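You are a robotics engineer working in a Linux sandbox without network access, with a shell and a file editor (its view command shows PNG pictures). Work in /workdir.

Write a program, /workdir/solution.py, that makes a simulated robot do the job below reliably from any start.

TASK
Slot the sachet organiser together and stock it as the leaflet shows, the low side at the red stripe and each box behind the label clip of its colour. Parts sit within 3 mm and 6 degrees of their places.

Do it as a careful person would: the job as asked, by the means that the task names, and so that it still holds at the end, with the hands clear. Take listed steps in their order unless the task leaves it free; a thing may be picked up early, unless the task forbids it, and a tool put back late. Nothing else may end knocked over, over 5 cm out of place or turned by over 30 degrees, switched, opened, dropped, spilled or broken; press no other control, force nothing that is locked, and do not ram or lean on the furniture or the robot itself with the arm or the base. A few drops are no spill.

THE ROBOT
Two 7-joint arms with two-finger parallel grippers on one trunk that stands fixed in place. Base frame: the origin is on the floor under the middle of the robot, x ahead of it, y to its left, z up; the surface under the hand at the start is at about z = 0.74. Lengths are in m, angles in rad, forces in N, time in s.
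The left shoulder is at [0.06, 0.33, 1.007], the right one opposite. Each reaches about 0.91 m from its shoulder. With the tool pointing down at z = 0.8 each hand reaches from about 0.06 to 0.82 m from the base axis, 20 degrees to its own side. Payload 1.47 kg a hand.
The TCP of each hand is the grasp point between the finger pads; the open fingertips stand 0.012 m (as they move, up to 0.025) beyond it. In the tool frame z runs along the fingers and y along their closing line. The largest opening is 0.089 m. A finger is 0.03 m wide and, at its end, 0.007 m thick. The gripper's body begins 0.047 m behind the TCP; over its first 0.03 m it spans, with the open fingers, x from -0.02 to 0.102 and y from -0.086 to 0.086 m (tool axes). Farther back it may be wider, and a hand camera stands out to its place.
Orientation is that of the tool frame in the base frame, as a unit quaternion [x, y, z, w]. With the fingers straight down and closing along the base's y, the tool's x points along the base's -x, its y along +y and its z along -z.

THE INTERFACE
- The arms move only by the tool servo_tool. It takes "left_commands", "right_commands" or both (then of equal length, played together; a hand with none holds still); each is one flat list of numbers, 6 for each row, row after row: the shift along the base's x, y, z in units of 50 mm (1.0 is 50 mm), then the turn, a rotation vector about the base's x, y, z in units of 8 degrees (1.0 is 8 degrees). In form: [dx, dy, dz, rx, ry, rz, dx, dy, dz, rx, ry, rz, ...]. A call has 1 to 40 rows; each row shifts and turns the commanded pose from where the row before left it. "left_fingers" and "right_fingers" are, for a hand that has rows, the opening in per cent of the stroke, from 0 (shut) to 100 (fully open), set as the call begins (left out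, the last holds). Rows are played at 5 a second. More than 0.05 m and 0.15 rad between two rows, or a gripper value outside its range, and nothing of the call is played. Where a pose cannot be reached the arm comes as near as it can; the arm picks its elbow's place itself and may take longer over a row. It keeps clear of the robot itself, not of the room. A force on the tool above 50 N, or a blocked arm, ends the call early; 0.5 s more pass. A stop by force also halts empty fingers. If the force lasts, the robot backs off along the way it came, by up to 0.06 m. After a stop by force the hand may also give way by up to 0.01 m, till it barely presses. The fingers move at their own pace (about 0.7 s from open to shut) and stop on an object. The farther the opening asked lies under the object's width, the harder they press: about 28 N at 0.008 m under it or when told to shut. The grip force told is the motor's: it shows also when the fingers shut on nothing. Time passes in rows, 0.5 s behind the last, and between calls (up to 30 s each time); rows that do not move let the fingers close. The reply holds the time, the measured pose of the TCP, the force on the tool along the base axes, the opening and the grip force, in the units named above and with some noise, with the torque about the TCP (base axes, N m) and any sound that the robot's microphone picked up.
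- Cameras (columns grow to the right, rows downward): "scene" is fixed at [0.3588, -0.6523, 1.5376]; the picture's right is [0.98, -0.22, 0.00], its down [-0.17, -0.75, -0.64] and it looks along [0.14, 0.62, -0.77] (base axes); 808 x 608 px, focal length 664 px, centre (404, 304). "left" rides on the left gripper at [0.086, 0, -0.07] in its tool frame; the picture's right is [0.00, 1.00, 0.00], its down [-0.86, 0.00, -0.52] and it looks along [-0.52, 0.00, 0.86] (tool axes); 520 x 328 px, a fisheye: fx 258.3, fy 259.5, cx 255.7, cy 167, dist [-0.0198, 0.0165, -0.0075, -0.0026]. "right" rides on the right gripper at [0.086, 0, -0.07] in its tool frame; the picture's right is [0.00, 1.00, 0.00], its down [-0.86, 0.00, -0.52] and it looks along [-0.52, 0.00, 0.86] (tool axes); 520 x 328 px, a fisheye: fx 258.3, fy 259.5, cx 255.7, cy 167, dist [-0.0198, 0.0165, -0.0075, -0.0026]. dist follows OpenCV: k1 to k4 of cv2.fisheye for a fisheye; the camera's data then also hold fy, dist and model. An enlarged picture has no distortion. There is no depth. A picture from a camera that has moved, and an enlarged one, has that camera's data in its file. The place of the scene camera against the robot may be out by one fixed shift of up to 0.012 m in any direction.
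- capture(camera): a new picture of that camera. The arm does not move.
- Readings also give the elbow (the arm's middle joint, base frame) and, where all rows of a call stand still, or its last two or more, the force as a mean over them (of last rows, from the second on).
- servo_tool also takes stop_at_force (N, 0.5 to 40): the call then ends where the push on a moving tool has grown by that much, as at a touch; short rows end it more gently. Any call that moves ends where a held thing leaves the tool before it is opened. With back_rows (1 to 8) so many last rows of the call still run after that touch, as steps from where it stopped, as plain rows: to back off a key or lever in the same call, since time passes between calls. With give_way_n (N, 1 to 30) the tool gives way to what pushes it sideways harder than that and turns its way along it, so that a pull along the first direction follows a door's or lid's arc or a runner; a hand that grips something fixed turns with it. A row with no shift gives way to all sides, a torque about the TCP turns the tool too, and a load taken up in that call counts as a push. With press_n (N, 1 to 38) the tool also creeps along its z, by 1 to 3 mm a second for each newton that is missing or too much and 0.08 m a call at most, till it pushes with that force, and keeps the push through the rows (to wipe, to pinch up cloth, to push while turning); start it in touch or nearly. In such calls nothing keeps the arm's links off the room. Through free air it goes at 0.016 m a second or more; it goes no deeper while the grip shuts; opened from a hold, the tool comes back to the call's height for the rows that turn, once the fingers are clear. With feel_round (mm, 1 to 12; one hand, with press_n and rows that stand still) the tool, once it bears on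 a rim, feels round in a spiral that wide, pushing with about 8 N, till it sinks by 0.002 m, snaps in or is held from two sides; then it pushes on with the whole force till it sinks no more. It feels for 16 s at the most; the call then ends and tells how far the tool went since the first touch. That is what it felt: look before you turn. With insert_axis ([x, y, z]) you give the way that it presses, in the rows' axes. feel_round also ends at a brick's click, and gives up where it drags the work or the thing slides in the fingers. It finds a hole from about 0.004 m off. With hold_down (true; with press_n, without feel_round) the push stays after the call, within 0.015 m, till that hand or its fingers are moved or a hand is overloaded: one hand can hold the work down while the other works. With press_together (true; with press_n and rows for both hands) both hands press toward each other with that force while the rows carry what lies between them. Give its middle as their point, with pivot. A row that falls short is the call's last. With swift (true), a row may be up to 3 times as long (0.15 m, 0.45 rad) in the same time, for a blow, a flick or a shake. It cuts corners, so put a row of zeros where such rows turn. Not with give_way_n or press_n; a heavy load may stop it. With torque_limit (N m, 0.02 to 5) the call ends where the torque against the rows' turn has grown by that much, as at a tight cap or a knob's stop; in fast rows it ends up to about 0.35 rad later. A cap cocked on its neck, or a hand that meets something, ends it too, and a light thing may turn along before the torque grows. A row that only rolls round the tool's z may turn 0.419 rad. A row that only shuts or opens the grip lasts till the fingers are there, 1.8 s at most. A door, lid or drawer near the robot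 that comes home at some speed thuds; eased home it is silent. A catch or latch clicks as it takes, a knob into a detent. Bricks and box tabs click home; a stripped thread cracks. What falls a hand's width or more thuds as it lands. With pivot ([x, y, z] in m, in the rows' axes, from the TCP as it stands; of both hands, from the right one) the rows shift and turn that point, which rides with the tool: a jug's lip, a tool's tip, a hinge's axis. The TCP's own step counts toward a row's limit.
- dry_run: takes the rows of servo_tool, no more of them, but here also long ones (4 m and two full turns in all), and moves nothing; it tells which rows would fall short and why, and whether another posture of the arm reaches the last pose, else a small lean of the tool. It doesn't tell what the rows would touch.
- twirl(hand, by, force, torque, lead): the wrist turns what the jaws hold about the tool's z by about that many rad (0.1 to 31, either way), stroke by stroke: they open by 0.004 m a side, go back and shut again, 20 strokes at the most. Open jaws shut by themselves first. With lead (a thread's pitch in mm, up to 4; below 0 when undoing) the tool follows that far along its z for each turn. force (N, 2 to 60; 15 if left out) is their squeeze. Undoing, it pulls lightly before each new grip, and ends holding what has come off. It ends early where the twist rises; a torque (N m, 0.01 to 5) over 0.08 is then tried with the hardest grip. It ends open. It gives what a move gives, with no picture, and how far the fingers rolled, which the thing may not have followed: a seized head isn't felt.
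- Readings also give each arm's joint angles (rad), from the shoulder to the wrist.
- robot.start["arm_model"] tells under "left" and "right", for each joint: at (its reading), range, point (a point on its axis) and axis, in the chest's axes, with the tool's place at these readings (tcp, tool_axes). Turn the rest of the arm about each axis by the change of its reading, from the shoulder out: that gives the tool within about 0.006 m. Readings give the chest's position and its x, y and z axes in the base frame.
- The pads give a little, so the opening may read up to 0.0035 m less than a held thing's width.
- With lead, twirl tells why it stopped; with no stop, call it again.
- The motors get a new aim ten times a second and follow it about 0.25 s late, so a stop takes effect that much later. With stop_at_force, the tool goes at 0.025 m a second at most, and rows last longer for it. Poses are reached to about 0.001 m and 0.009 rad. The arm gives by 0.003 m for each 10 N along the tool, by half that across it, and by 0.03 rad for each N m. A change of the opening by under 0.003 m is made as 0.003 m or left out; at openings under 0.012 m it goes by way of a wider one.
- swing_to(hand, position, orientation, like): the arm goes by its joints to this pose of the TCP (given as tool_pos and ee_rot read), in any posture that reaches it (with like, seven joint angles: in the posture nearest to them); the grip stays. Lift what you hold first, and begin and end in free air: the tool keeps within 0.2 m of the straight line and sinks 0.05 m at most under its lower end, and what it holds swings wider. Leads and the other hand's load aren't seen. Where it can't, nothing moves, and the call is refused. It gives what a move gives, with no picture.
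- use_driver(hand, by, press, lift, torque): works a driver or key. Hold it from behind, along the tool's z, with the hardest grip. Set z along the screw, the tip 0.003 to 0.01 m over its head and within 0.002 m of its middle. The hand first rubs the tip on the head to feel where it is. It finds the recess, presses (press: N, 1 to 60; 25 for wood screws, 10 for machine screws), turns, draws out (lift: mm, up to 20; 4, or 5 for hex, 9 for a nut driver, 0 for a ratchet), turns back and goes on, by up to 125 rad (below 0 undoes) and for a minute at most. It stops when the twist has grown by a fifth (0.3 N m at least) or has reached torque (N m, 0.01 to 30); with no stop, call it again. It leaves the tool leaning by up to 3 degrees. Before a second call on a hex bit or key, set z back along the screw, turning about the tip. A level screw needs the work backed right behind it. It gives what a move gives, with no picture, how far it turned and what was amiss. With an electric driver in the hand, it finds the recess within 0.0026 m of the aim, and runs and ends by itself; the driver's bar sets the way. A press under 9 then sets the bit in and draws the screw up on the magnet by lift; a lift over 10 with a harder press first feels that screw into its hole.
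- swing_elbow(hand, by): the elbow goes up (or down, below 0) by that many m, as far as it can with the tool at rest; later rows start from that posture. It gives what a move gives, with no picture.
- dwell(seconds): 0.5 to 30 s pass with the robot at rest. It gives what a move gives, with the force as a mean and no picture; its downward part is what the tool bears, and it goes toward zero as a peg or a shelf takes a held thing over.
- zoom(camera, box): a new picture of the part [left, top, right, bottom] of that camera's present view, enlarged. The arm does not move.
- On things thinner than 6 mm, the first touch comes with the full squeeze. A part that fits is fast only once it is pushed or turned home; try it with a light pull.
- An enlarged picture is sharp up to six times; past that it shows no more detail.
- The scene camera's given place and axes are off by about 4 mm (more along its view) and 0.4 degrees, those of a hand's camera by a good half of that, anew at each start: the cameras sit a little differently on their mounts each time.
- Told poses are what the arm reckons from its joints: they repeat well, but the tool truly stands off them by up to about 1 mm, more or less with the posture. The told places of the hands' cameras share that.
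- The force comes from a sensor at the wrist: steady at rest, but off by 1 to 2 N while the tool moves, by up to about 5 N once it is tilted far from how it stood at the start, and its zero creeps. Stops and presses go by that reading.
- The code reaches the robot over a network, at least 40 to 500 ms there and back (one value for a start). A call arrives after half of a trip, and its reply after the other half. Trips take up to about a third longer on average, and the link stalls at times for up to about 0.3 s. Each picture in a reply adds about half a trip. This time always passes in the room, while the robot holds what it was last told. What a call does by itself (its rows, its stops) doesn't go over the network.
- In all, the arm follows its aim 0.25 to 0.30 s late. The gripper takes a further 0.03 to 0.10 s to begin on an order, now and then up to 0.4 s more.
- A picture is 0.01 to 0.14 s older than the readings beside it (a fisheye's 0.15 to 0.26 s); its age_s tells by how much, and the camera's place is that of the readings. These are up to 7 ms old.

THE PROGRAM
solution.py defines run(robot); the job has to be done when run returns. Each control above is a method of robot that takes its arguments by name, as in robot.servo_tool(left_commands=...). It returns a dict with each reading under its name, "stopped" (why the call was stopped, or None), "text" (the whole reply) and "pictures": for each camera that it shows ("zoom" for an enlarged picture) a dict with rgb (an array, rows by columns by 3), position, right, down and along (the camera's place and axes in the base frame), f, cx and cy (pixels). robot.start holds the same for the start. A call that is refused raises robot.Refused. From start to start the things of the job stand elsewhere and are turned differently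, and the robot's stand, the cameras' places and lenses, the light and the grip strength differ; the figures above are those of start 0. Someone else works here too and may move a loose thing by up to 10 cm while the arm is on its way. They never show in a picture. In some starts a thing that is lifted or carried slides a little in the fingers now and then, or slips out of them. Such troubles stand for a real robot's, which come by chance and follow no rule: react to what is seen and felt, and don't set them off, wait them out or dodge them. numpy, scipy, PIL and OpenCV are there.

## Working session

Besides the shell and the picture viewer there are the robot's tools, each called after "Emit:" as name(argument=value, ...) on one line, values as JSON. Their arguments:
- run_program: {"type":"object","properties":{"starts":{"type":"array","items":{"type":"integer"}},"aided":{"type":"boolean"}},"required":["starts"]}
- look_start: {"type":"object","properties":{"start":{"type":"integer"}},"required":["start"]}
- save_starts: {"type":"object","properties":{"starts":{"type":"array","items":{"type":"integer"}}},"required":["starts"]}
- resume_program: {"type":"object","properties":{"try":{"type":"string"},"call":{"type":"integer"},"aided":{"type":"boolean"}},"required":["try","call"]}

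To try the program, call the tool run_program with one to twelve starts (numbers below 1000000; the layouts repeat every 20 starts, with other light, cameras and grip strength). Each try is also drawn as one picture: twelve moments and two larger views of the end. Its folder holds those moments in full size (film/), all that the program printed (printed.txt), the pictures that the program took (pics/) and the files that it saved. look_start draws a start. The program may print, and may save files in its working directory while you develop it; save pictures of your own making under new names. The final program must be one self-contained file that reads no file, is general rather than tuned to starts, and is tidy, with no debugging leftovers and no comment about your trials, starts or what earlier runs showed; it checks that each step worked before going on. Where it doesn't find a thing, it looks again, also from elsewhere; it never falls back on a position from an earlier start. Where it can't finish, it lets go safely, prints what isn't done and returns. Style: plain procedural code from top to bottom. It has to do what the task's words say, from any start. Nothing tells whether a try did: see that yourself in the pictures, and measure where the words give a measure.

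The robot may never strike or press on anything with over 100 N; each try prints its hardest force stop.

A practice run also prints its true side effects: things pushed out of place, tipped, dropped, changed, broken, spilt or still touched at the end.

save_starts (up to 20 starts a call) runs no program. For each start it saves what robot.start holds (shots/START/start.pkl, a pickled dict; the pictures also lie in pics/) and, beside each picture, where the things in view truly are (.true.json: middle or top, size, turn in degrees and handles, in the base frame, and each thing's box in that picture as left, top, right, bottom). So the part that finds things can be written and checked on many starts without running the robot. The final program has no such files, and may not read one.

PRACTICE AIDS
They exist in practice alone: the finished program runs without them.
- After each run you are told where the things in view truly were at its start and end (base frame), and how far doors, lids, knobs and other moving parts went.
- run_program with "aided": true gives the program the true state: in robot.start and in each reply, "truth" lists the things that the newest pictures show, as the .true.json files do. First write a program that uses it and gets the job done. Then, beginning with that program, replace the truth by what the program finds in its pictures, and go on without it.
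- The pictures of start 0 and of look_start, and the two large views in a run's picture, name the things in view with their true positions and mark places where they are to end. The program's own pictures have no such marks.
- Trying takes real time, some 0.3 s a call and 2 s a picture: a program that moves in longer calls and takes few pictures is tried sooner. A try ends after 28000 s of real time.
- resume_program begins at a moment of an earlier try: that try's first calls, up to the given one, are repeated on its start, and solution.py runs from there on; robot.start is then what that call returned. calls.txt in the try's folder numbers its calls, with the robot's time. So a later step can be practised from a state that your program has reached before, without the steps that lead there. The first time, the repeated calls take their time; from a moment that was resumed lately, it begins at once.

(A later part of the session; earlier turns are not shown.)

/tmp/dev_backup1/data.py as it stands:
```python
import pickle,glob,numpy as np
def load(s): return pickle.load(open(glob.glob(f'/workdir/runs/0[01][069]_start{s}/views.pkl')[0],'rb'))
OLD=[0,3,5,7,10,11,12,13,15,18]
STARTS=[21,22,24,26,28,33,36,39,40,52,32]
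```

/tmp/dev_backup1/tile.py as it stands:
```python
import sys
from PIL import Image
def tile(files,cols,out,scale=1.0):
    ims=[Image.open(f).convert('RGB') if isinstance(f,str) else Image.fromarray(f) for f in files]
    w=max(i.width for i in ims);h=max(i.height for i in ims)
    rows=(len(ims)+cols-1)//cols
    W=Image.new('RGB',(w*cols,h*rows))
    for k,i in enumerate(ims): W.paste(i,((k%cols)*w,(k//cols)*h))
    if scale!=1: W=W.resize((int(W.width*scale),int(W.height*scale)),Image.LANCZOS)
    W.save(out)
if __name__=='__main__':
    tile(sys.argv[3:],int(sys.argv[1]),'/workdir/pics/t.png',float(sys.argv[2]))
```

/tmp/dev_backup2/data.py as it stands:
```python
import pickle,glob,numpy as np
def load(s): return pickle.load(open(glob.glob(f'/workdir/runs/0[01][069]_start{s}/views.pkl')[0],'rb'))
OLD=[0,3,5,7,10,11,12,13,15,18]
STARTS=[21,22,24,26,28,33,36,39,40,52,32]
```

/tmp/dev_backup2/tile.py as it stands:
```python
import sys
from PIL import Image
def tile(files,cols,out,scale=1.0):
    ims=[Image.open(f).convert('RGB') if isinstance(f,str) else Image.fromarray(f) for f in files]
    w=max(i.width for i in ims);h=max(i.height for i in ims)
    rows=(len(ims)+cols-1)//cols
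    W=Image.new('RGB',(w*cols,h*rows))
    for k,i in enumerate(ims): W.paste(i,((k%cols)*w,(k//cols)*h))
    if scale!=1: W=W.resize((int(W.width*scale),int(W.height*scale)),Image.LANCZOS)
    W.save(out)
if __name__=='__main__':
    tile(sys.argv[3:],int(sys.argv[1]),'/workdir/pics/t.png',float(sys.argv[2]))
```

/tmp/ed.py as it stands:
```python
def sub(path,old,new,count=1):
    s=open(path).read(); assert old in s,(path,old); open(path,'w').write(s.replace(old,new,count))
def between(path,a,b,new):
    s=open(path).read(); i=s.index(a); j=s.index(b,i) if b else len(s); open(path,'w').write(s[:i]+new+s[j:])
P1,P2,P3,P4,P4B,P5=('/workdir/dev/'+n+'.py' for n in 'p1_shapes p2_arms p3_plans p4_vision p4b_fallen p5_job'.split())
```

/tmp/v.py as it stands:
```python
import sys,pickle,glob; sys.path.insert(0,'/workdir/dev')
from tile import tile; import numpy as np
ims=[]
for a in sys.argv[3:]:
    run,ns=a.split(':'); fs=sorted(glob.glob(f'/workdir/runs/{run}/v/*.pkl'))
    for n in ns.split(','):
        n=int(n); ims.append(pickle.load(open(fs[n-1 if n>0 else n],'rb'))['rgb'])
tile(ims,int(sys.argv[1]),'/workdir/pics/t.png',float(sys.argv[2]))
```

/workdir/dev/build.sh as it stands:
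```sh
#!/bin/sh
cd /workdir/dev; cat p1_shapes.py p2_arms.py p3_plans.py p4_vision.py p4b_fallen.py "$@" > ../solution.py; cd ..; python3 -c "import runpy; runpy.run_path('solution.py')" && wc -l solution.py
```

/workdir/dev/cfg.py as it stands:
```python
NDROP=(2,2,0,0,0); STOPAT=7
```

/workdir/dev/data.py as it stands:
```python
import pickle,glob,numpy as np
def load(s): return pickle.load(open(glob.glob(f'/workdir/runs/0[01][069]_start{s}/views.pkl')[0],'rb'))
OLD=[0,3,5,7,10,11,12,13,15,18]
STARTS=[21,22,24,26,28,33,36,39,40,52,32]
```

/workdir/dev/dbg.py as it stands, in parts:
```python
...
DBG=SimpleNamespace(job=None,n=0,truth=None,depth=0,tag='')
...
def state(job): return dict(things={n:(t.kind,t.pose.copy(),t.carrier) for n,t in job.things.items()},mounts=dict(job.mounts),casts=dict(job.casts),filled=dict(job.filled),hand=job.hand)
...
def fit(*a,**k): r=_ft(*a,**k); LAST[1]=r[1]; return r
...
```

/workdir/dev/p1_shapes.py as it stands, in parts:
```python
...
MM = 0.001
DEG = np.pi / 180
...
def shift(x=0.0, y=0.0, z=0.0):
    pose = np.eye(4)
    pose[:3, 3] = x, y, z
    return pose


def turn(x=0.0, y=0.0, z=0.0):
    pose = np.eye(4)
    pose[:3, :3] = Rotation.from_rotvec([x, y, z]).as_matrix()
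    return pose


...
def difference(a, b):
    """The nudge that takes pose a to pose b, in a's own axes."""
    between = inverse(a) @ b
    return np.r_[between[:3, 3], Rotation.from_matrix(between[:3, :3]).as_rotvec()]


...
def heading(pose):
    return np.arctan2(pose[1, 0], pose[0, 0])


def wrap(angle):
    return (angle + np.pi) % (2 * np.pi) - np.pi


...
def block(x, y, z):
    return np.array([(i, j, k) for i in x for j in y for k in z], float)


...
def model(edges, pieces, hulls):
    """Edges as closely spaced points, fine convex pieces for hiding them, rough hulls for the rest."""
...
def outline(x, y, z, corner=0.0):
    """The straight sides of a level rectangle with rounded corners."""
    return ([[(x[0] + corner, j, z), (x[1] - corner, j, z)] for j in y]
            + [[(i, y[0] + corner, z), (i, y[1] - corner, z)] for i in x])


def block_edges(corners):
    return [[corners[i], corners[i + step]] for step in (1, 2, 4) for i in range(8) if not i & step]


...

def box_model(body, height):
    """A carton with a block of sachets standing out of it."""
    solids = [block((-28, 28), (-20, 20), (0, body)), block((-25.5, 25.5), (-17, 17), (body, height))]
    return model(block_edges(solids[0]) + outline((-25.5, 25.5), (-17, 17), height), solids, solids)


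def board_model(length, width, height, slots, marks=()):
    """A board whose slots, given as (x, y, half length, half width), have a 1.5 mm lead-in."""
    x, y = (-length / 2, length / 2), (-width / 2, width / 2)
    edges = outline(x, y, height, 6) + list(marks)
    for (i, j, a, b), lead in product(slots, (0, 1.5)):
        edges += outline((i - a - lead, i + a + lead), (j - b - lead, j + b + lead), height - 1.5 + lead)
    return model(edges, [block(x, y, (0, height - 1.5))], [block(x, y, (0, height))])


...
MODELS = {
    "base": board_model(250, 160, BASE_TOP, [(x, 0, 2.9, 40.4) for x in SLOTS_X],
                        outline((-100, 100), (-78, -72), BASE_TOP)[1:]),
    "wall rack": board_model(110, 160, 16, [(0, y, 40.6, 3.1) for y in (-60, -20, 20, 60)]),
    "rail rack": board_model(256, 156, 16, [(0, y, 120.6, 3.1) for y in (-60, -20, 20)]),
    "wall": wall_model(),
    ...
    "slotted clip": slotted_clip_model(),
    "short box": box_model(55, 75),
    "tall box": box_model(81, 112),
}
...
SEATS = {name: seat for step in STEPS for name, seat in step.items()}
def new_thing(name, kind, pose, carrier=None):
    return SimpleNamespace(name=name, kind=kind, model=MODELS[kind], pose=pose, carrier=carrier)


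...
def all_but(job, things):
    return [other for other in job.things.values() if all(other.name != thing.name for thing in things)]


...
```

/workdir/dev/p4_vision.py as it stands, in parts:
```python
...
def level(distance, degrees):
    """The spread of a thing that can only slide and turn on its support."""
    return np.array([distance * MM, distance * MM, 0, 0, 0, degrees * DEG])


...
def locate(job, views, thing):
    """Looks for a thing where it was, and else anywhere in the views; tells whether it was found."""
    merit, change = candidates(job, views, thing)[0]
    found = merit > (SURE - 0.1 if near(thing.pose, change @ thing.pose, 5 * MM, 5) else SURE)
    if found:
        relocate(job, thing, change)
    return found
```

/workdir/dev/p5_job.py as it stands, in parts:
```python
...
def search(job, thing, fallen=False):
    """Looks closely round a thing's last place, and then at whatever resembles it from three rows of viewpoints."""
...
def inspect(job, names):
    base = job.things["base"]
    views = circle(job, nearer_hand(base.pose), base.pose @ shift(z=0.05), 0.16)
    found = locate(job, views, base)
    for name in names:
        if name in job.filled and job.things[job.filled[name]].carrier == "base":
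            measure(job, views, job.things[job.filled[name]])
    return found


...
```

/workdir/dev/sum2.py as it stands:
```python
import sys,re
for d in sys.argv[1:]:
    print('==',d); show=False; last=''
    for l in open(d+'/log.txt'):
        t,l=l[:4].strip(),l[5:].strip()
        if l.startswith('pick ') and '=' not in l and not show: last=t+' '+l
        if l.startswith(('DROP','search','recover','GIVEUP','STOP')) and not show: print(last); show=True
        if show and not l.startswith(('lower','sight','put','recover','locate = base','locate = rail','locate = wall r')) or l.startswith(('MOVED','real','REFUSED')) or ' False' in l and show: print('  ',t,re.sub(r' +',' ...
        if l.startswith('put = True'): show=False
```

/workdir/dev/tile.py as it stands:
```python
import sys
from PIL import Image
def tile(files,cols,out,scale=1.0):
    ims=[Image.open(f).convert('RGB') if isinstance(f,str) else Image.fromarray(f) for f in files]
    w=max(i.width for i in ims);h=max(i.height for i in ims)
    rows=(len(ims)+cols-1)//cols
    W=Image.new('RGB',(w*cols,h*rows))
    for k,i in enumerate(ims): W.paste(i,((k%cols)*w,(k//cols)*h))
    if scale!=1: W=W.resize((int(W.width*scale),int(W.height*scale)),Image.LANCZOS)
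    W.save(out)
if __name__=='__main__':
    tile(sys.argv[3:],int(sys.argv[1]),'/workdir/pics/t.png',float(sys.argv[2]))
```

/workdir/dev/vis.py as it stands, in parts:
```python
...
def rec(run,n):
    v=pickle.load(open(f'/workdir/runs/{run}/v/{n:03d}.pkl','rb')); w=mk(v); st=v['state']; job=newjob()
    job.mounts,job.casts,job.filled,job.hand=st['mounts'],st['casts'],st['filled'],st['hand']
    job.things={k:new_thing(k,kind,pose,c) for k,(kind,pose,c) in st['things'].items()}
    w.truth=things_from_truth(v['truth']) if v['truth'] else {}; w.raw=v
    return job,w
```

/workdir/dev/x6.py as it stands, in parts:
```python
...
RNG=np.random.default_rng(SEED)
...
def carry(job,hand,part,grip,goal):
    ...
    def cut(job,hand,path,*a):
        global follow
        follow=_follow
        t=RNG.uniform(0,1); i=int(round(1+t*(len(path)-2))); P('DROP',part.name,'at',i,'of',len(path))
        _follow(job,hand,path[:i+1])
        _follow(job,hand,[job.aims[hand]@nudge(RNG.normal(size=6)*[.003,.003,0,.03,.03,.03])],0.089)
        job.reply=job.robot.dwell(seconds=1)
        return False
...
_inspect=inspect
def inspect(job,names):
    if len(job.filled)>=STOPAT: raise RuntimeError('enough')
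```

View /workdir/pics/t.png

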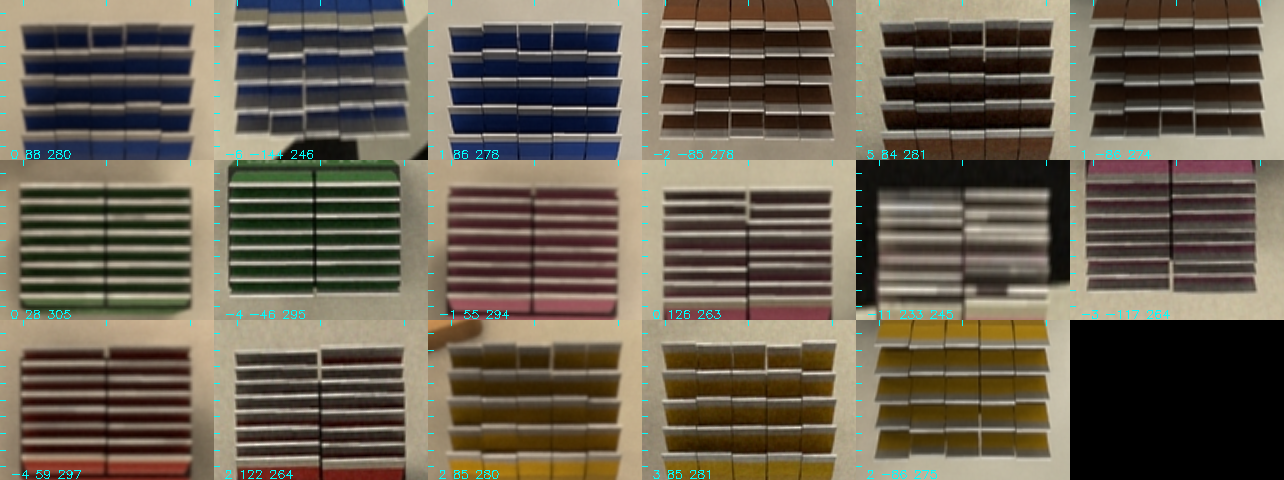

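```bash
cd /workdir && cat > dev/t_box.py <<'E'
exec(open('/workdir/dev/vis.py').read())
import re,glob
def box_model2(body,height,rows,dz):
    solids = [block((-28, 28), (-20, 20), (0, body)), block((-25.5, 25.5), (-17, 17), (body, height+dz))]
    lines=[[(-25.5,y,height+dz),(25.5,y,height+dz)] for y in np.linspace(-16.5,16.5,rows)]
    return model(block_edges(solids[0]) + outline((-25.5, 25.5), (-17, 17), height+dz)[2:]+lines, solids, solids)
VAR={'old':(MODELS['short box'],MODELS['tall box']),'rows':(box_model2(55,75,8,0),box_model2(81,112,5,0)),'rows-.7':(box_model2(55,75,8,-.7),box_model2(81,112,5,-.7))}
def e(t,pose,T):
    d=difference(pose,T.pose); return np.r_[d[:2]/MM,wrap(2*(heading(T.pose)-heading(pose)))/2/DEG]
runs=sys.argv[1:] or ('017_start72','017_start79','016_start42','016_start43','016_start44','016_start45','016_start48','016_start50')
R={k:[] for k in VAR}; S={k:[] for k in VAR}
for run in runs:
    for l in open(f'runs/{run}/log.txt'):
        m=re.search(r'(locate|measure) = (\w+ box) v(\d+) (True|\d)',l)
        if not m or int(m[3])<20: continue
        n=int(m[3]); job,v=rec(run,n); t=job.things[m[2]]
        if m[2] not in v.truth: continue
        V=[v] if m[1]=='locate' else [rec(run,k)[1] for k in (n-2,n-1,n)]
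        if m[1]=='measure': locate(job,V,job.things['base'])
        out=''
        for k,(s,tl) in VAR.items():
            for b in job.things.values():
                if 'box' in b.kind: b.model=s if b.kind=='short box' else tl
            ch,su=fit(job,V,[t],all_but(job,[t]),level(14,23) if m[1]=='locate' else level(7,10))
            (R if m[1]=='locate' else S)[k].append(np.r_[e(t,ch@t.pose,v.truth[m[2]]),su])
np.set_printoptions(precision=2,suppress=True,linewidth=150)
for D in (R,S):
    for k,x in D.items(): x=np.array(x); print(k,len(x),'std',x[:,:3].std(0),'max',np.abs(x[:,:3]).max(0),'sup',x[:,3].mean().round(2),x[:,3].min().round(2))
E
python3 dev/t_box.py
```

```text
old 28 std [ 1.62 14.2   3.47] max [ 7.16 71.16 17.82] sup 0.54 0.19
rows 28 std [ 0.75 13.08  0.7 ] max [ 2.08 69.82  2.86] sup 0.62 0.17
rows-.7 28 std [ 0.71 12.86  0.87] max [ 2.05 69.06  2.8 ] sup 0.62 0.2
old 8 std [1.1  1.24 1.27] max [2.99 3.7  2.95] sup 0.36 0.17
rows 8 std [1.08 0.55 1.86] max [2.97 1.88 3.34] sup 0.35 0.18
rows-.7 8 std [0.55 0.71 1.49] max [1.05 2.18 3.22] sup 0.35 0.16
```

```bash
cd /workdir && python3 - <<'E'
exec(open('/tmp/ed.py').read())
between(P1,'def box_model(','def board_model','''def box_model(body, height, rows):
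    """A carton with rows of sachets standing out of it."""
    solids = [block((-28, 28), (-20, 20), (0, body)), block((-25.5, 25.5), (-17, 17), (body, height))]
    tops = [[(-25.5, y, height), (25.5, y, height)] for y in np.linspace(-16.5, 16.5, rows)]
    return model(block_edges(solids[0]) + outline((-25.5, 25.5), (-17, 17), height)[2:] + tops, solids, solids)


''')
sub(P1,'box_model(55, 75)','box_model(55, 74.3, 8)'); sub(P1,'box_model(81, 112)','box_model(81, 111.3, 5)')
sub(P5,'base.pose @ shift(z=0.05), 0.16)','base.pose @ shift(z=0.07), 0.2)')
sub('/workdir/dev/x6.py',"[.003,.003,0,.03,.03,.03])],0.089)","[.003,.003,0,.03,.03,.03])],0.089)")
sub('/workdir/dev/x6.py',"        _follow(job,hand,path[:i+1])\n","        _follow(job,hand,path[:i]+[shift(z=0.01)@path[i]@turn(*RNG.normal(size=3)*[.15,.08,.05])])\n")
sub('/workdir/dev/x6.py',"    if len(job.filled)>=STOPAT: raise RuntimeError('enough')\n","    if len(job.filled)>=STOPAT: raise RuntimeError('enough')\n    if len(job.filled)>=20: _inspect(job,SEATS)\n")
E
cat >> dev/dbg.py <<'E'
_carry_out=carry_out
def carry_out(job,plan,name):
    _carry_out(job,plan,name); os.makedirs('s',exist_ok=True); pickle.dump(state(job),open('s/%03d.pkl'%job.robot.calls,'wb'))
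if globals().get('RESUME') or os.path.exists('/workdir/dev/resume.txt'):
    def get_bearings(job):
        DBG.job=job; st=pickle.load(open('/workdir/runs/'+open('/workdir/dev/resume.txt').read().strip(),'rb'))
        job.mounts,job.casts,job.filled,job.hand=st['mounts'],st['casts'],st['filled'],st['hand']
        job.things={k:new_thing(k,kind,pose,c) for k,(kind,pose,c) in st['things'].items()}
E
echo "NDROP=(0,0,3,1,3); STOPAT=99" > dev/cfg.py; sh dev/build.sh p5_job.py truth.py dbg.py cfg.py x6.py
```

```text
1639 solution.py
```

Emit:
run_program(starts=[103,104], aided=true)

```text
start 103: the program ran to its end; ended at 1499 s after 675 calls; force stops 0; side effects: none; picture: runs/019_start103/film.png
truly, at the start (base frame, m): organiser base middle [0.523, 0.021, 0.747], turned -111.0 degrees; sloping wall middle [0.457, -0.164, 0.797], turned -88.0 degrees; sloping wall middle [0.458, -0.204, 0.797], turned -88.0 degrees; sloping wall middle [0.459, -0.244, 0.797], turned -88.0 degrees; sloping wall middle [0.461, -0.284, 0.797], turned -88.0 degrees; low rail middle [0.424, 0.365, 0.769], turned -97.0 degrees; medium rail middle [0.463, 0.361, 0.778], turned -97.0 degrees; tall rail middle [0.503, 0.356, 0.787], turned -97.0 degrees; green label clip middle [0.363, 0.011, 0.751], turned -115.0 degrees; green tea box middle [0.343, 0.316, 0.777], turned -83.0 degrees; red label clip middle [0.337, -0.104, 0.751], turned -5.0 degrees; spiced tea box middle [0.324, -0.31, 0.777], turned -72.0 degrees; pink label clip middle [0.302, 0.193, 0.751], turned -63.0 degrees; sweetener box middle [0.281, 0.387, 0.777], turned 179.0 degrees; brown label clip middle [0.307, -0.031, 0.751], turned -66.0 degrees; sugar box middle [0.423, -0.381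, 0.796], turned 55.0 degrees
truly, at the end (base frame, m): organiser base middle [0.521, 0.022, 0.747], turned -111.0 degrees; sloping wall middle [0.56, 0.121, 0.795], turned -111.0 degrees; sloping wall middle [0.535, 0.054, 0.795], turned -111.0 degrees; sloping wall middle [0.509, -0.012, 0.795], turned -111.0 degrees; sloping wall middle [0.483, -0.078, 0.795], turned -111.0 degrees; low rail middle [0.468, 0.042, 0.779], turned 69.0 degrees; medium rail middle [0.522, 0.021, 0.788], turned -111.0 degrees; tall rail middle [0.574, 0.001, 0.797], turned -111.0 degrees; green label clip middle [0.494, 0.108, 0.797], turned -111.0 degrees; green tea box middle [0.522, 0.099, 0.791], turned 69.0 degrees; red label clip middle [0.323, -0.119, 0.746], turned -24.0 degrees; spiced tea box middle [0.496, 0.033, 0.791], turned 69.0 degrees; pink label clip middle [0.443, -0.023, 0.797], turned 69.0 degrees; sweetener box middle [0.471, -0.034, 0.791], turned 69.0 degrees; brown label clip middle [0.548, 0.087, 0.815], turned 68.0 degrees; sugar box middle [0.576, 0.079, 0.81], turned -111.0 degrees

start 104: the program ran to its end; ended at 2347 s after 899 calls; force stops 0; side effects: sc clip yellow on the floor; picture: runs/019_start104/film.png
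truly, at the start (base frame, m): organiser base middle [0.627, -0.032, 0.747], turned 94.0 degrees; sloping wall middle [0.699, -0.219, 0.797], turned -80.0 degrees; sloping wall middle [0.705, -0.258, 0.797], turned -80.0 degrees; sloping wall middle [0.712, -0.298, 0.797], turned -80.0 degrees; sloping wall middle [0.719, -0.337, 0.797], turned -80.0 degrees; low rail middle [0.603, 0.318, 0.769], turned -84.0 degrees; medium rail middle [0.642, 0.322, 0.778], turned -84.0 degrees; tall rail middle [0.682, 0.326, 0.787], turned -84.0 degrees; green label clip middle [0.424, -0.028, 0.751], turned -107.0 degrees; green tea box middle [0.469, 0.241, 0.777], turned -91.0 degrees; red label clip middle [0.503, -0.173, 0.751], turned -121.0 degrees; spiced tea box middle [0.541, -0.4, 0.777], turned 122.0 degrees; pink label clip middle [0.455, 0.173, 0.751], turned -159.0 degrees; sweetener box middle [0.479, 0.317, 0.777], turned 153.0 degrees; brown label clip middle [0.494, -0.084, 0.751], turned -59.0 degrees; sugar box middle [0.493, -0.5, 0.796], turned 112.0 degrees
truly, at the end (base frame, m): organiser base middle [0.627, -0.032, 0.747], turned 94.0 degrees; sloping wall middle [0.634, -0.138, 0.795], turned 94.0 degrees; sloping wall middle [0.619, 0.074, 0.795], turned 94.0 degrees; sloping wall middle [0.624, 0.003, 0.795], turned 94.0 degrees; sloping wall middle [0.629, -0.067, 0.795], turned 94.0 degrees; low rail middle [0.684, -0.029, 0.779], turned 94.0 degrees; medium rail middle [0.627, -0.032, 0.788], turned 94.0 degrees; tall rail middle [0.57, -0.036, 0.797], turned 94.0 degrees; green label clip middle [0.582, -0.091, 0.771], turned -87.0 degrees; green tea box middle [0.661, -0.102, 0.791], turned 94.0 degrees; red label clip middle [0.684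, -0.029, 0.797], turned -86.0 degrees; spiced tea box middle [0.605, -0.105, 0.857], turned 86.0 degrees; pink label clip middle [0.679, 0.042, 0.797], turned -86.0 degrees; sweetener box middle [0.48, 0.14, 0.777], turned 45.0 degrees; brown label clip middle [0.632, -0.103, 0.815], turned -86.0 degrees; sugar box middle [0.46, -0.179, 0.796], turned 45.0 degrees
```

```bash
cd /workdir; python3 dev/sum2.py runs/019_start103 runs/019_start104 | grep -v "put = False"
```

```text
== runs/019_start103

   46 search pink clip call 31
   106 locate = pink clip v25 True 0.00/0.69 0.58 err (0.8 0.7 0.0|-0.2)
   106 pick wall 1 left cost 0.6 grip [ 0 0 75] lean 0 call 55 directly
   118 pick = True (-1.1 0.1 0.2|-0.2) w 4.9
   130 insert = True h -0.2 (-1.5 0.0 0.0|0.2) [-1.1 0.7 3.7]
328 pick red clip left cost 8.4 grip [20.  0. 34.] lean -30 call 150 directly
   341 DROP red clip at 3 of 18
   347 search red clip call 159
   358 locate_fallen = red clip v48-50 True score 0.78 sup 0.76 mid [ 324 -120 746] tilt 89 TRUE d [-1 1 0] tilt 90
   370 locate_fallen = red clip v48-53 True score 0.71 sup 0.72 mid [ 324 -119 746] tilt 89 TRUE d [-1 0 0] tilt 90
   370 GIVEUP no hand can bring the red clip to its place
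   370 pick brown clip right cost 1.2 grip [ 4 0 33] lean 10 call 172 directly
   381 locate = brown clip v54 True 0.62 err (0.7 1.4 0.0|-0.4)
   390 pick = True (1.9 0.0 -0.4|-0.3) w 12.2
   390 DROP brown clip at 3 of 22
   395 search brown clip call 181
   402 locate_fallen = brown clip v55-57 True score 0.80 sup 0.83 mid [335 -18 750] tilt 1 TRUE d [-1 -0 1] tilt 0
   414 locate_fallen = brown clip v55-60 True score 0.78 sup 0.79 mid [335 -18 750] tilt 1 TRUE d [-1 -0 1] tilt 0
   414 pick brown clip left cost 8.9 grip [12 0 33] lean -10 call 193 directly
   423 locate = brown clip v61 True 0.82 err (-0.5 -1.2 0.7|0.5)
   432 pick = True (0.3 -0.1 0.2|0.3) tilt 2 w 12.2
   445 insert = True h -0.4 (0.4 -0.4 0.0|-0.5) tilt 1 [-2.8 1.5 6.2]
448 pick yellow clip left cost 1.2 grip [-4.  0. 33.] lean -10 call 207 directly
   461 DROP yellow clip at 4 of 21
   468 search yellow clip call 216
   475 locate_fallen = yellow clip v65-67 True score 0.82 sup 0.51 mid [285 32 748] tilt 179
   487 locate_fallen = yellow clip v65-70 True score 0.79 sup 0.54 mid [285 31 749] tilt 179
   487 pick yellow clip right cost 122.3 grip [ 0 21 -8] lean 150 call 228 by table
   499 locate = yellow clip v71 True 0.68 err
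   508 pick = True w 33.8
   508 set_down [0.419 0.17 0.746]
   528 set_down = None
   528 GIVEUP no hand can bring the yellow clip to its place
   528 pick green clip right cost 1.0 grip [ 0 0 33] lean 0 call 240 directly
   534 locate = green clip v72 True 0.60 err (-0.4 0.3 0.0|-0.3)
   543 pick = True (0.0 0.3 -0.1|-0.1) w 12.2
   554 insert = True h -0.2 (0.1 -0.5 0.0|0.7) [-0.7 1.5 4.2]
587 pick blue clip right cost 0.8 grip [ 0.  0. 33.] lean 0 call 266 directly
   614 STOP call 278 servo_tool stopped in row 8 (right hand): it sank and bears again, or is held from two sides; the commanded pose is now the measured one
   614 FEEL ['the right tool went since the first touch: [-0.0021, -0.002, 0.0004]']
   624 insert = True h 13.3 [-0.7 0.7 6.5]
627 pick header left cost 0.2 grip [ 0.  0. 68.] lean 0 call 281 directly
   641 DROP header at 2 of 13
   646 search header call 291
   653 locate_fallen = header v82-84 True score 0.36 sup 0.58 mid [632 254 744] tilt 95
   666 locate_fallen = header v82-87 True score 0.34 sup 0.61 mid [632 254 745] tilt 94
   666 pick header left cost 16.2 grip [ 0 -15 37] lean 999 call 303 by hand
   672 locate = header v88 True 0.76 err
   682 pick = True w 74.9
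   682 hand_over at [0.36 0.027 0.985] yaw 180 to [-54 0 67] lean -10 call 308
   702 hand_over = True w 4.9
   715 insert = True h 1.5 [-1.2 -0.3 6 ]
718 pick blue box left cost 0.5 grip [ -0.  -4. 105.] lean 10 call 326 directly
   736 DROP blue box at 18 of 27
   745 search blue box call 336
   754 locate_fallen = blue box v93-95 True score 0.61 sup 0.55 mid [471 194 767] tilt 83
   766 locate_fallen = blue box v93-98 True score 0.56 sup 0.52 mid [471 194 767] tilt 83
   766 pick blue box left cost 17.6 grip [ 0 11 115] lean -30 call 348 by table
   778 locate = blue box v99 True 0.45 err
   785 search blue box call 353
   795 locate_fallen = blue box v100-102 True score 0.64 sup 0.49 mid [470 194 766] tilt 83
   807 locate_fallen = blue box v100-105 True score 0.59 sup 0.50 mid [470 194 766] tilt 83
   807 pick = False w 66.1
   807 pick blue box left cost 17.3 grip [ 0 11 115] lean -30 call 366 by table
   819 locate = blue box v106 True 0.47 err
   827 search blue box call 371
   837 locate_fallen = blue box v107-109 True score 0.64 sup 0.49 mid [471 194 767] tilt 83
   849 locate_fallen = blue box v107-112 True score 0.58 sup 0.48 mid [471 194 767] tilt 83
   849 pick = False w 68.8
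   849 pick blue box left cost 17.2 grip [ 0 11 115] lean -30 call 384 by table
   861 locate = blue box v113 True 0.47 err
   868 search blue box call 389
   877 locate_fallen = blue box v114-116 True score 0.63 sup 0.46 mid [471 194 766] tilt 83
   890 locate_fallen = blue box v114-119 True score 0.59 sup 0.46 mid [470 194 767] tilt 83
   890 pick = False w 68.8
   890 pick blue box left cost 17.3 grip [ 0 11 115] lean -30 call 402 by table
   902 locate = blue box v120 True 0.46 err
   909 search blue box call 407
   919 locate_fallen = blue box v121-123 True score 0.64 sup 0.49 mid [470 194 766] tilt 83
   930 locate_fallen = blue box v121-126 True score 0.59 sup 0.52 mid [470 194 766] tilt 83
   930 pick = False w 68.8
   930 pick blue box left cost 17.0 grip [ -0 -11 115] lean -30 call 420 by table
   942 locate = blue box v127 True 0.45 err
   949 search blue box call 425
   959 locate_fallen = blue box v128-130 True score 0.62 sup 0.47 mid [471 194 767] tilt 83
   971 locate_fallen = blue box v128-133 True score 0.57 sup 0.48 mid [471 194 767] tilt 83
   971 pick = False w 68.8
   971 pick blue box left cost 17.7 grip [ -0 -11 115] lean -30 call 438 by table
   982 locate = blue box v134 True 0.44 err
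   988 search blue box call 443
   998 locate_fallen = blue box v135-137 True score 0.63 sup 0.45 mid [471 194 767] tilt 84
   1010 locate_fallen = blue box v135-140 True score 0.57 sup 0.48 mid [471 194 767] tilt 83
   1010 pick = False w 68.8
   1010 pick blue box left cost 17.5 grip [ -0 -11 115] lean -30 call 456 by table
   1021 locate = blue box v141 True 0.46 err
   1028 search blue box call 461
   1038 locate_fallen = blue box v142-144 True score 0.62 sup 0.48 mid [470 194 767] tilt 83
   1049 locate_fallen = blue box v142-147 True score 0.58 sup 0.46 mid [470 194 766] tilt 83
   1049 pick = False w 68.8
   1049 GIVEUP the blue box doesn't go into its place
   1049 pick brown box right cost 0.5 grip [ -0 -4 105] lean -10 call 474 directly
   1059 locate = brown box v148 True 0.63 err (-1.3 -0.1 0.0|0.0)
   1067 pick = True (0.1 -0.4 -0.5|1.1) w 55.1
   1086 insert = True h 0.0 (-2.2 0.5 0.0|0.6) [-1.2 -0.2 4.3]
1089 pick yellow box right cost 0.3 grip [ -0.  -4. 105.] lean -10 call 488 directly
   1100 DROP yellow box at 24 of 25
   1111 search yellow box call 497
   1122 locate_fallen = yellow box v152-154 True score 0.28 sup 0.38 mid [527 -51 873] tilt 22
   1138 locate_fallen = yellow box v152-157 True score 0.26 sup 0.37 mid [527 -51 873] tilt 22
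   1138 pick yellow box right cost 0.3 grip [ -0 4 105] lean 10 call 509 directly
   1145 locate = yellow box v158 True 0.32 err
   1152 pick = True w 51.3
   1165 insert = True h 3.4 [-2.2 -0.6 6.4]
1233 pick green box right cost 4.8 grip [-0.  4. 84.] lean 10 call 548 directly
   1246 DROP green box at 8 of 11
   1254 search green box call 557
   1265 locate_fallen = green box v168-170 False score 0.54 sup 0.09 mid [485 148 777] tilt 0 TRUE d [-67 34 24] tilt 94
   1306 locate_fallen = green box v179-181 False score 0.51 sup 0.19 mid [419 174 777] tilt 0 TRUE d [-1 8 24] tilt 94
   1347 locate_fallen = green box v190-192 False score 0.58 sup 0.20 mid [393 203 777] tilt 0 TRUE d [ 25 -21 24] tilt 94
   1384 locate_fallen = green box v201-203 True score 0.56 sup 0.21 mid [424 173 791] tilt 63 TRUE d [-6 9 10] tilt 94
   1398 locate_fallen = green box v201-206 True score 0.46 sup 0.60 mid [419 182 800] tilt 94 TRUE d [-1 -0 1] tilt 94
   1398 pick green box right cost 21.4 grip [ -0 -15 62] lean 60 call 642 by table
   1410 locate = green box v207 True 0.65 err (-4.0 24.8 37.9|-0.4) tilt 94
   1421 pick = True (-3.1 24.9 38.1|-0.4) tilt 94 w 54.7
   1421 set_down [0.33 0.16 0.74]
   1441 set_down = None (0.7 -4.9 0.0|5.0)
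   1441 pick green box right cost 4.2 grip [-0 -4 84] lean 10 call 654 directly
   1443 locate = green box v208 True 0.58 err (-1.4 -1.9 0.0|0.0)
   1452 pick = True (0.2 -1.6 -0.2|0.1) w 50.9
   1472 insert = True h 0.3 (-1.4 -0.7 -0.0|0.6) [-0.5 -0.1 6.4]
   1499 real 2163 s, calls 675, views 213
== runs/019_start104
   364 REFUSED swing_to it found no way there; nothing moved
438 pick green clip right cost 1.2 grip [ 0.  0. 33.] lean 0 call 152 directly
   454 DROP green clip at 7 of 10
   462 search green clip call 161
   474 locate_fallen = green clip v43-45 True score 0.13 sup 0.37 mid [497 -84 756] tilt 176 TRUE d [89 -8 15] tilt 90
   493 locate_fallen = green clip v43-48 False score 0.08 sup 0.19 mid [497 -84 756] tilt 176 TRUE d [89 -8 15] tilt 90
   528 REFUSED swing_to it found no way there; nothing moved
   543 locate_fallen = green clip v57-59 False score 0.40 sup 0.15 mid [848 18 751] tilt 0 TRUE d [-262 -110 20] tilt 90
   587 locate_fallen = green clip v68-70 True score 0.38 sup 0.37 mid [874 161 779] tilt 69 TRUE d [-288 -253 -8] tilt 90
   602 locate_fallen = green clip v68-73 False score 0.31 sup 0.13 mid [874 161 779] tilt 69 TRUE d [-288 -253 -8] tilt 90
   648 locate_fallen = green clip v82-84 True score 0.37 sup 0.28 mid [873 160 773] tilt 103 TRUE d [-287 -252 -2] tilt 90
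   662 locate_fallen = green clip v82-87 False score 0.31 sup 0.14 mid [873 160 773] tilt 103 TRUE d [-287 -252 -2] tilt 90
   662 GIVEUP the green clip isn't to be found
   662 pick brown clip right cost 1.1 grip [ 0 0 33] lean 0 call 259 directly
   673 locate = brown clip v88 True 0.00/0.54 0.16 err (0.1 -0.1 0.0|-0.3)
   685 pick = True (0.4 -0.3 0.1|-0.3) w 12.0
   699 insert = True h 2.0 (0.2 -0.4 0.0|0.2) [-2.6 -0.7 5.6]
703 pick yellow clip right cost 1.1 grip [ 0.  0. 33.] lean 0 call 273 directly
   715 DROP yellow clip at 3 of 7
   723 search yellow clip call 282
   738 locate_fallen = yellow clip v92-94 False score 0.14 sup 0.13 mid [527 63 751] tilt 0
   778 locate_fallen = yellow clip v103-105 True score 0.40 sup 0.21 mid [883 -66 859] tilt 101
   792 locate_fallen = yellow clip v103-108 False score 0.37 sup 0.19 mid [883 -66 859] tilt 101
   835 locate_fallen = yellow clip v117-119 False score 0.44 sup 0.14 mid [887 -56 751] tilt 0
   879 locate_fallen = yellow clip v128-130 True score 0.41 sup 0.21 mid [847 -46 784] tilt 97
   893 locate_fallen = yellow clip v128-133 False score 0.38 sup 0.13 mid [847 -46 784] tilt 97
   893 GIVEUP the yellow clip isn't to be found
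   893 pick blue clip right cost 0.8 grip [ 0 0 33] lean 0 call 372 directly
   899 locate = blue clip v134 True 0.00/0.73 0.13 err
   910 pick = True w 12.0
   910 DROP blue clip at 5 of 9
   917 search blue clip call 381
   932 locate_fallen = blue clip v135-137 True score 0.19 sup 0.30 mid [613 197 748] tilt 56
   947 locate_fallen = blue clip v135-140 True score 0.15 sup 0.22 mid [613 196 750] tilt 57
   947 GIVEUP no hand can bring the blue clip to its place
   947 pick header left cost 0.1 grip [ 0 0 68] lean 0 call 394 directly
   963 pick = True w 4.8
   963 DROP header at 13 of 28
   972 search header call 403
   984 locate_fallen = header v142-144 True score 0.37 sup 0.59 mid [767 183 753] tilt 77
   1001 locate_fallen = header v142-147 True score 0.33 sup 0.60 mid [767 183 753] tilt 78
   1001 pick header left cost 15.1 grip [-52 -22 52] lean 999 call 415 by hand
   1008 locate = header v148 True 0.56 err
   1018 pick = True w 44.0
   1018 hand_over at [0.333 0 0.985] yaw -90 to [ 4 0 67] lean -10 call 420
   1045 hand_over = True w 4.8
   1064 insert = True h 0.6 [-5.3 -1.4 6.2]
1068 pick blue box left cost 1.2 grip [ -0.   0. 112.] lean 0 call 438 directly
   1083 DROP blue box at 6 of 17
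   1086 MOVED call 446 servo_tool pink box [479 317 740] -> [480 321 740] dyaw 2 tilt 0 hand [ 519 283 1025]
   1090 search blue box call 448
   1102 locate_fallen = blue box v153-155 True score 0.69 sup 0.43 mid [563 220 768] tilt 91
   1116 locate_fallen = blue box v153-158 True score 0.66 sup 0.46 mid [563 220 768] tilt 91
   1116 GIVEUP no hand can bring the blue box to its place
   1116 pick yellow box right cost 1.1 grip [ -0 0 112] lean 0 call 460 directly
   1127 locate = yellow box v159 True 0.66 err
   1137 pick = True w 51.2
   1155 insert = True h 0.4 [-0.7 -0.7 5 ]
   1184 MOVED call 484 servo_tool green clip [586 -92 754] -> [581 -92 754] dyaw 89 tilt 90 hand [ 608 -105 969]
1159 pick brown box right cost 0.4 grip [ -0.  -4. 105.] lean -10 call 474 directly
   1214 set_down [ 0.47 -0.19 0.74]
   1235 set_down = None (0.0 11.3 0.0|0.0)
   1235 pick brown box right cost 0.4 grip [ -0 -4 105] lean -10 call 503 directly
   1236 locate = brown box v169 True 0.63 err (0.4 -0.7 0.0|0.3)
   1236 pick = False (-0.5 26.3 -103.2|-0.2) w 56.3
   1236 pick brown box right cost 0.4 grip [ -0 -4 105] lean -10 call 505 directly
   1239 locate = brown box v170 True 0.60 err (0.3 -0.5 0.0|0.2)
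   1248 pick = True (-0.0 -0.2 -0.9|0.5) w 55.2
   1255 MOVED call 515 servo_tool brown clip [ 632 -102 804] -> [ 631 -102 804] dyaw 0 tilt 5 hand [ 607 -105 969]
   1268 insert = False h 72.5 (0.6 -2.7 69.0|0.1) tilt 4 [-2.3 -1 6 ]
   1273 MOVED call 521 servo_tool brown clip [ 632 -102 804] -> [ 631 -102 803] dyaw 0 tilt 5 hand [ 607 -105 969]
   1287 insert = False h 72.4 (0.0 -0.6 70.0|0.1) tilt 2 [-0.6 -0.7 4.3]
   1287 set_down [ 0.47 -0.19 0.74]
   1287 MOVED call 523 servo_tool brown clip [ 632 -102 803] -> [ 632 -102 804] dyaw 0 tilt 0 hand [ 607 -105 932]
   1309 set_down = None (0.0 0.0 0.0|0.0)
   1309 pick brown box right cost 0.4 grip [ -0 -4 105] lean -10 call 528 directly
   1310 locate = brown box v175 True 0.64 err (0.5 0.2 0.0|0.2)
   1319 pick = True (0.5 0.8 -0.6|0.3) w 55.2
   1338 insert = False h 33.3 (0.2 0.6 30.0|0.1) tilt 7 [ 1.9 -0.8 5.1]
   1358 insert = False h 84.6 (0.1 4.6 81.0|-0.6) tilt 8 [ 2.9 -0.3 4.5]
   1358 set_down [ 0.47 -0.2 0.74]
   1358 MOVED call 546 servo_tool red clip [682 -28 790] -> [685 -29 786] dyaw 0 tilt 0 hand [ 603 -105 944]
   1358 MOVED call 546 servo_tool pink clip [677 42 789] -> [680 42 786] dyaw 0 tilt 0 hand [ 603 -105 944]
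   1358 MOVED call 546 servo_tool brown clip [ 628 -102 806] -> [ 632 -103 804] dyaw 0 tilt 1 hand [ 603 -105 944]
   1378 set_down = None (-0.7 13.4 0.0|0.0)
   1378 pick brown box right cost 0.3 grip [ -0 -4 105] lean -10 call 551 directly
   1380 locate = brown box v180 True 0.61 err (-0.5 -0.1 0.0|0.0)
   1380 pick = False (-0.9 28.4 -103.2|-0.2) w 56.3
   1380 pick brown box right cost 0.3 grip [ -0 -4 105] lean -10 call 553 directly
   1382 locate = brown box v181 True 0.63 err (-0.2 -0.2 0.0|-1.5)
   1392 pick = True (0.5 1.4 -0.7|-1.7) w 55.2
   1410 insert = False h 33.4 (1.1 0.6 30.0|-0.9) tilt 7 [ 2.6 -0.2 5 ]
   1431 set_down [ 0.47 -0.19 0.74]
   1452 set_down = None (-0.7 14.8 0.0|0.0)
   1452 pick brown box right cost 0.4 grip [ -0 -4 105] lean -10 call 582 directly
   1453 locate = brown box v188 True 0.34/0.65 0.23 err (-0.3 0.1 0.0|0.7)
   1453 pick = False (-0.2 30.2 -103.0|-0.0) w 56.3
   1453 pick brown box right cost 0.4 grip [ -0 -4 105] lean -10 call 584 directly
   1457 locate = brown box v189 True 0.61 err (-0.1 0.4 0.0|0.2)
   1467 pick = True (0.2 0.3 -0.3|0.1) w 55.2
   1485 insert = False h 31.8 (0.2 -0.5 31.0|0.2) tilt 5 [ 1.1 -0.9 4.8]
   1506 set_down [ 0.47 -0.19 0.74]
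   1527 set_down = None (0.7 14.8 0.0|0.0)
   1527 GIVEUP the brown box doesn't go into its place
   1527 pick green box right cost 5.1 grip [ 0 12 84] lean -10 call 613 directly
   1533 locate = green box v196 True 0.74 err (0.4 1.0 0.0|-0.1)
   1543 pick = True (0.7 1.1 -0.7|0.2) w 50.9
   1568 insert = True h 0.5 (0.5 1.0 0.0|0.2) [-1.7 -0.8 6 ]
1572 pick red box right cost 5.3 grip [-0. -8. 85.] lean 0 call 626 directly
   1585 DROP red box at 11 of 14
   1595 search red box call 635
   1605 locate_fallen = red box v200-202 True score 0.20 sup 0.27 mid [839 -27 792] tilt 159 TRUE d [-234 -77 66] tilt 25
   1624 locate_fallen = red box v200-205 False score 0.24 sup 0.16 mid [839 -27 792] tilt 159 TRUE d [-234 -77 66] tilt 25
   1669 locate_fallen = red box v214-216 False score 0.37 sup 0.13 mid [851 -30 777] tilt 0 TRUE d [-246 -74 81] tilt 25
   1714 locate_fallen = red box v225-227 False score 0.36 sup 0.14 mid [851 -30 777] tilt 0 TRUE d [-246 -74 81] tilt 25
   1760 locate_fallen = red box v236-238 False score 0.32 sup 0.18 mid [864 6 777] tilt 0 TRUE d [-259 -110 81] tilt 25
   1760 GIVEUP the red box isn't to be found
   1760 pick pink box left cost 4.7 grip [-0 -8 85] lean 0 call 720 directly
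   1766 locate = pink box v239 True 0.03/0.71 0.15 err (0.7 -1.7 0.0|-0.2)
   1775 pick = True (0.3 -2.0 -0.3|-0.3) w 50.9
   1775 DROP pink box at 4 of 12
   1785 search pink box call 729
   1796 locate_fallen = pink box v240-242 True score 0.66 sup 0.52 mid [489 171 760] tilt 90 TRUE d [-0 1 0] tilt 90
   1810 locate_fallen = pink box v240-245 True score 0.66 sup 0.59 mid [489 171 760] tilt 90 TRUE d [-0 1 0] tilt 90
   1810 pick pink box left cost 17.8 grip [ 0 11 70] lean -30 call 741 by table
   1820 locate = pink box v246 True 0.52 err (-0.6 -19.8 36.6|-0.3) tilt 90
   1833 pick = True (-0.5 -19.6 36.0|-0.3) tilt 90 w 54.7
   1833 set_down [0.48 0.14 0.74]
   1860 set_down = None (-2.0 -1.0 0.0|0.0)
   1860 pick pink box left cost 4.7 grip [-0 8 85] lean 0 call 753 directly
   1864 locate = pink box v247 True 0.73 err (-0.2 -1.4 0.0|-0.1)
   1874 pick = True (-0.2 -2.1 -0.3|0.0) w 50.9
   1897 insert = False h 21.9 (-0.3 -1.0 22.0|0.3) [-1.1 0.1 6.4]
   1918 insert = False h 21.6 (-0.3 -1.9 22.0|0.2) [-0.3 0.2 6 ]
   1918 set_down [0.48 0.14 0.74]
   1940 set_down = None (-0.7 -2.1 0.0|0.0)
   1940 pick pink box left cost 4.7 grip [-0 8 85] lean 0 call 776 directly
   1941 locate = pink box v252 True 0.72 err (-0.8 0.6 0.0|0.1)
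   1952 pick = True (-0.1 0.4 -0.5|-0.1) w 50.9
   1975 insert = False h 22.4 (-0.3 2.0 22.0|0.2) [-0.3 -0.1 6 ]
   1996 insert = False h 22.4 (-1.3 0.8 22.0|-0.8) [ 0.3 -0.2 5 ]
   1996 set_down [0.48 0.14 0.74]
   2018 set_down = None (-0.7 -0.7 0.0|0.0)
   2018 pick pink box left cost 4.7 grip [-0 8 85] lean 0 call 799 directly
   2019 locate = pink box v257 True 0.72 err (-0.6 -1.1 0.0|-0.1)
   2030 pick = True (-0.5 -1.1 -0.2|-0.3) w 50.9
   2053 insert = False h 27.1 (-0.4 1.0 21.0|0.2) tilt 2 [-0.7 -0.2 5.3]
   2073 insert = False h 26.7 (-0.2 -0.1 21.0|0.2) tilt 1 [-1.1 0.2 6.4]
   2073 set_down [0.48 0.14 0.74]
   2095 set_down = None (-0.0 -1.4 0.0|0.0)
   2095 pick pink box left cost 4.7 grip [-0 8 85] lean 0 call 822 directly
   2096 locate = pink box v262 True 0.68 err (-0.6 0.1 0.0|-0.9)
   2107 pick = True (-0.4 -0.3 -0.1|-0.1) w 51.2
   2130 insert = False h 24.9 (-0.4 0.7 21.0|-0.7) tilt 1 [-0.7 -0.1 5.7]
   2150 insert = False h 24.6 (-0.4 0.9 21.0|0.2) tilt 1 [-1.4 0.1 6.1]
   2150 set_down [0.48 0.14 0.74]
   2172 set_down = None (-0.7 -0.7 0.0|0.0)
   2172 pick pink box left cost 4.7 grip [-0 8 85] lean 0 call 845 directly
   2173 locate = pink box v267 True 0.67 err (-0.7 -0.8 0.0|-1.4)
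   2184 pick = True (-0.8 -1.0 -0.4|-0.3) w 51.2
   2206 insert = False h 22.0 (-0.3 -0.1 22.0|-0.8) [-0.5 -0.2 4.6]
   2226 insert = False h 21.8 (-0.5 -0.3 21.0|-0.8) [-1.3 -0.3 4.8]
   2226 set_down [0.48 0.14 0.74]
   2248 set_down = None (-0.0 -1.4 0.0|0.0)
   2248 pick pink box left cost 4.7 grip [-0 8 85] lean 0 call 868 directly
   2249 locate = pink box v272 True 0.73 err (-0.1 0.3 0.0|0.4)
   2260 pick = True (0.1 0.5 -0.3|0.3) w 50.9
   2282 insert = False h 22.2 (0.1 2.5 22.0|0.2) [-1.2 -0.2 5.9]
   2301 insert = False h 22.0 (-0.2 0.8 22.0|0.3) [-1.5 -0.2 5.8]
   2301 set_down [0.48 0.14 0.74]
   2322 set_down = None (-0.0 -0.0 0.0|0.0)
   2322 GIVEUP the pink box doesn't go into its place
   2322 inspect
   2337 measure = wall 1 v279 0.35 (0.0 -0.1 -0.4|0.1) true (0.4 -0.3 0.0|0.0)
   2337 measure = wall 4 v279 0.37 (-0.1 -0.0 -1.1|-0.0) true (0.4 -0.4 0.0|0.0)
   2337 measure = wall 3 v279 0.46 (0.2 -0.2 -1.0|-0.0) true (0.6 0.4 0.0|0.0)
   2337 measure = wall 2 v279 0.60 (0.5 -0.1 -0.5|0.0) true (0.6 0.2 0.0|0.0)
   2337 measure = tall rail v279 0.55 (0.2 0.4 0.3|-0.0) true (-0.0 0.1 0.0|0.0) tilt 1
   2337 measure = medium rail v279 0.59 (-0.2 -0.2 0.0|0.1) true (0.0 0.0 0.0|0.0)
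   2337 measure = low rail v279 0.66 (-0.4 -0.0 -0.3|0.0) true (-1.0 -0.1 0.0|0.0)
   2337 measure = red clip v279 0.81 (-0.7 -0.5 -0.4|0.2) true (-1.0 -0.1 0.0|0.0)
   2337 measure = pink clip v279 0.76 (-0.7 -0.4 -0.4|0.0) true (-0.8 -0.0 0.0|0.0)
   2337 measure = brown clip v279 0.25 (3.7 -5.9 3.1|-0.2) true (-0.2 -0.0 0.0|0.0)
   2337 measure = header v279 0.60 (0.8 3.5 2.1|-0.3) true
   2337 measure = yellow box v279 0.60 (-1.2 -1.7 4.2|0.3) true
   2337 measure = green box v279 0.70 (1.7 -0.1 0.5|-0.0) true (1.2 0.5 0.0|0.0)
   2347 FINAL slot 1(0.4 -0.3 0.0|0.0) slot 2(0.4 -0.4 0.0|0.0) slot 3(0.6 0.4 0.0|0.0) slot 4(0.6 0.2 0.0|0.0) tall rail(-0.0 0.1 0.0|0.0) tilt 1 medium rail
   2347 real 3732 s, calls 899, views 279
```

```bash
cd /workdir && grep -A9 "587 pick blue clip" runs/019_start103/log.txt | cut -c1-130; python3 /tmp/v.py 4 0.6 019_start103:78,80,81,99,96,97,168,169 019_start104:43,44,45,135,136,200,201,202
```

```text
 587 pick blue clip right cost 0.8 grip [ 0.  0. 33.] lean 0 call 266 directly
 591  locate = blue clip v78 True 0.84 err 
 600 pick = True  w 12.2
 600 put 
 606  locate = base v79 True 0.56 err (0.6 -2.1 0.0|0.8)
 606  sight = hand  w 12.2
 608  locate = base v80 True 0.63 err (0.7 -1.6 0.0|0.8)
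 608  sight = hand  w 12.2
 614  lower = h 13.0
 614  STOP call 278 servo_tool stopped in row 8 (right hand): it sank and bears again, or is held from two sides; the commanded po
```

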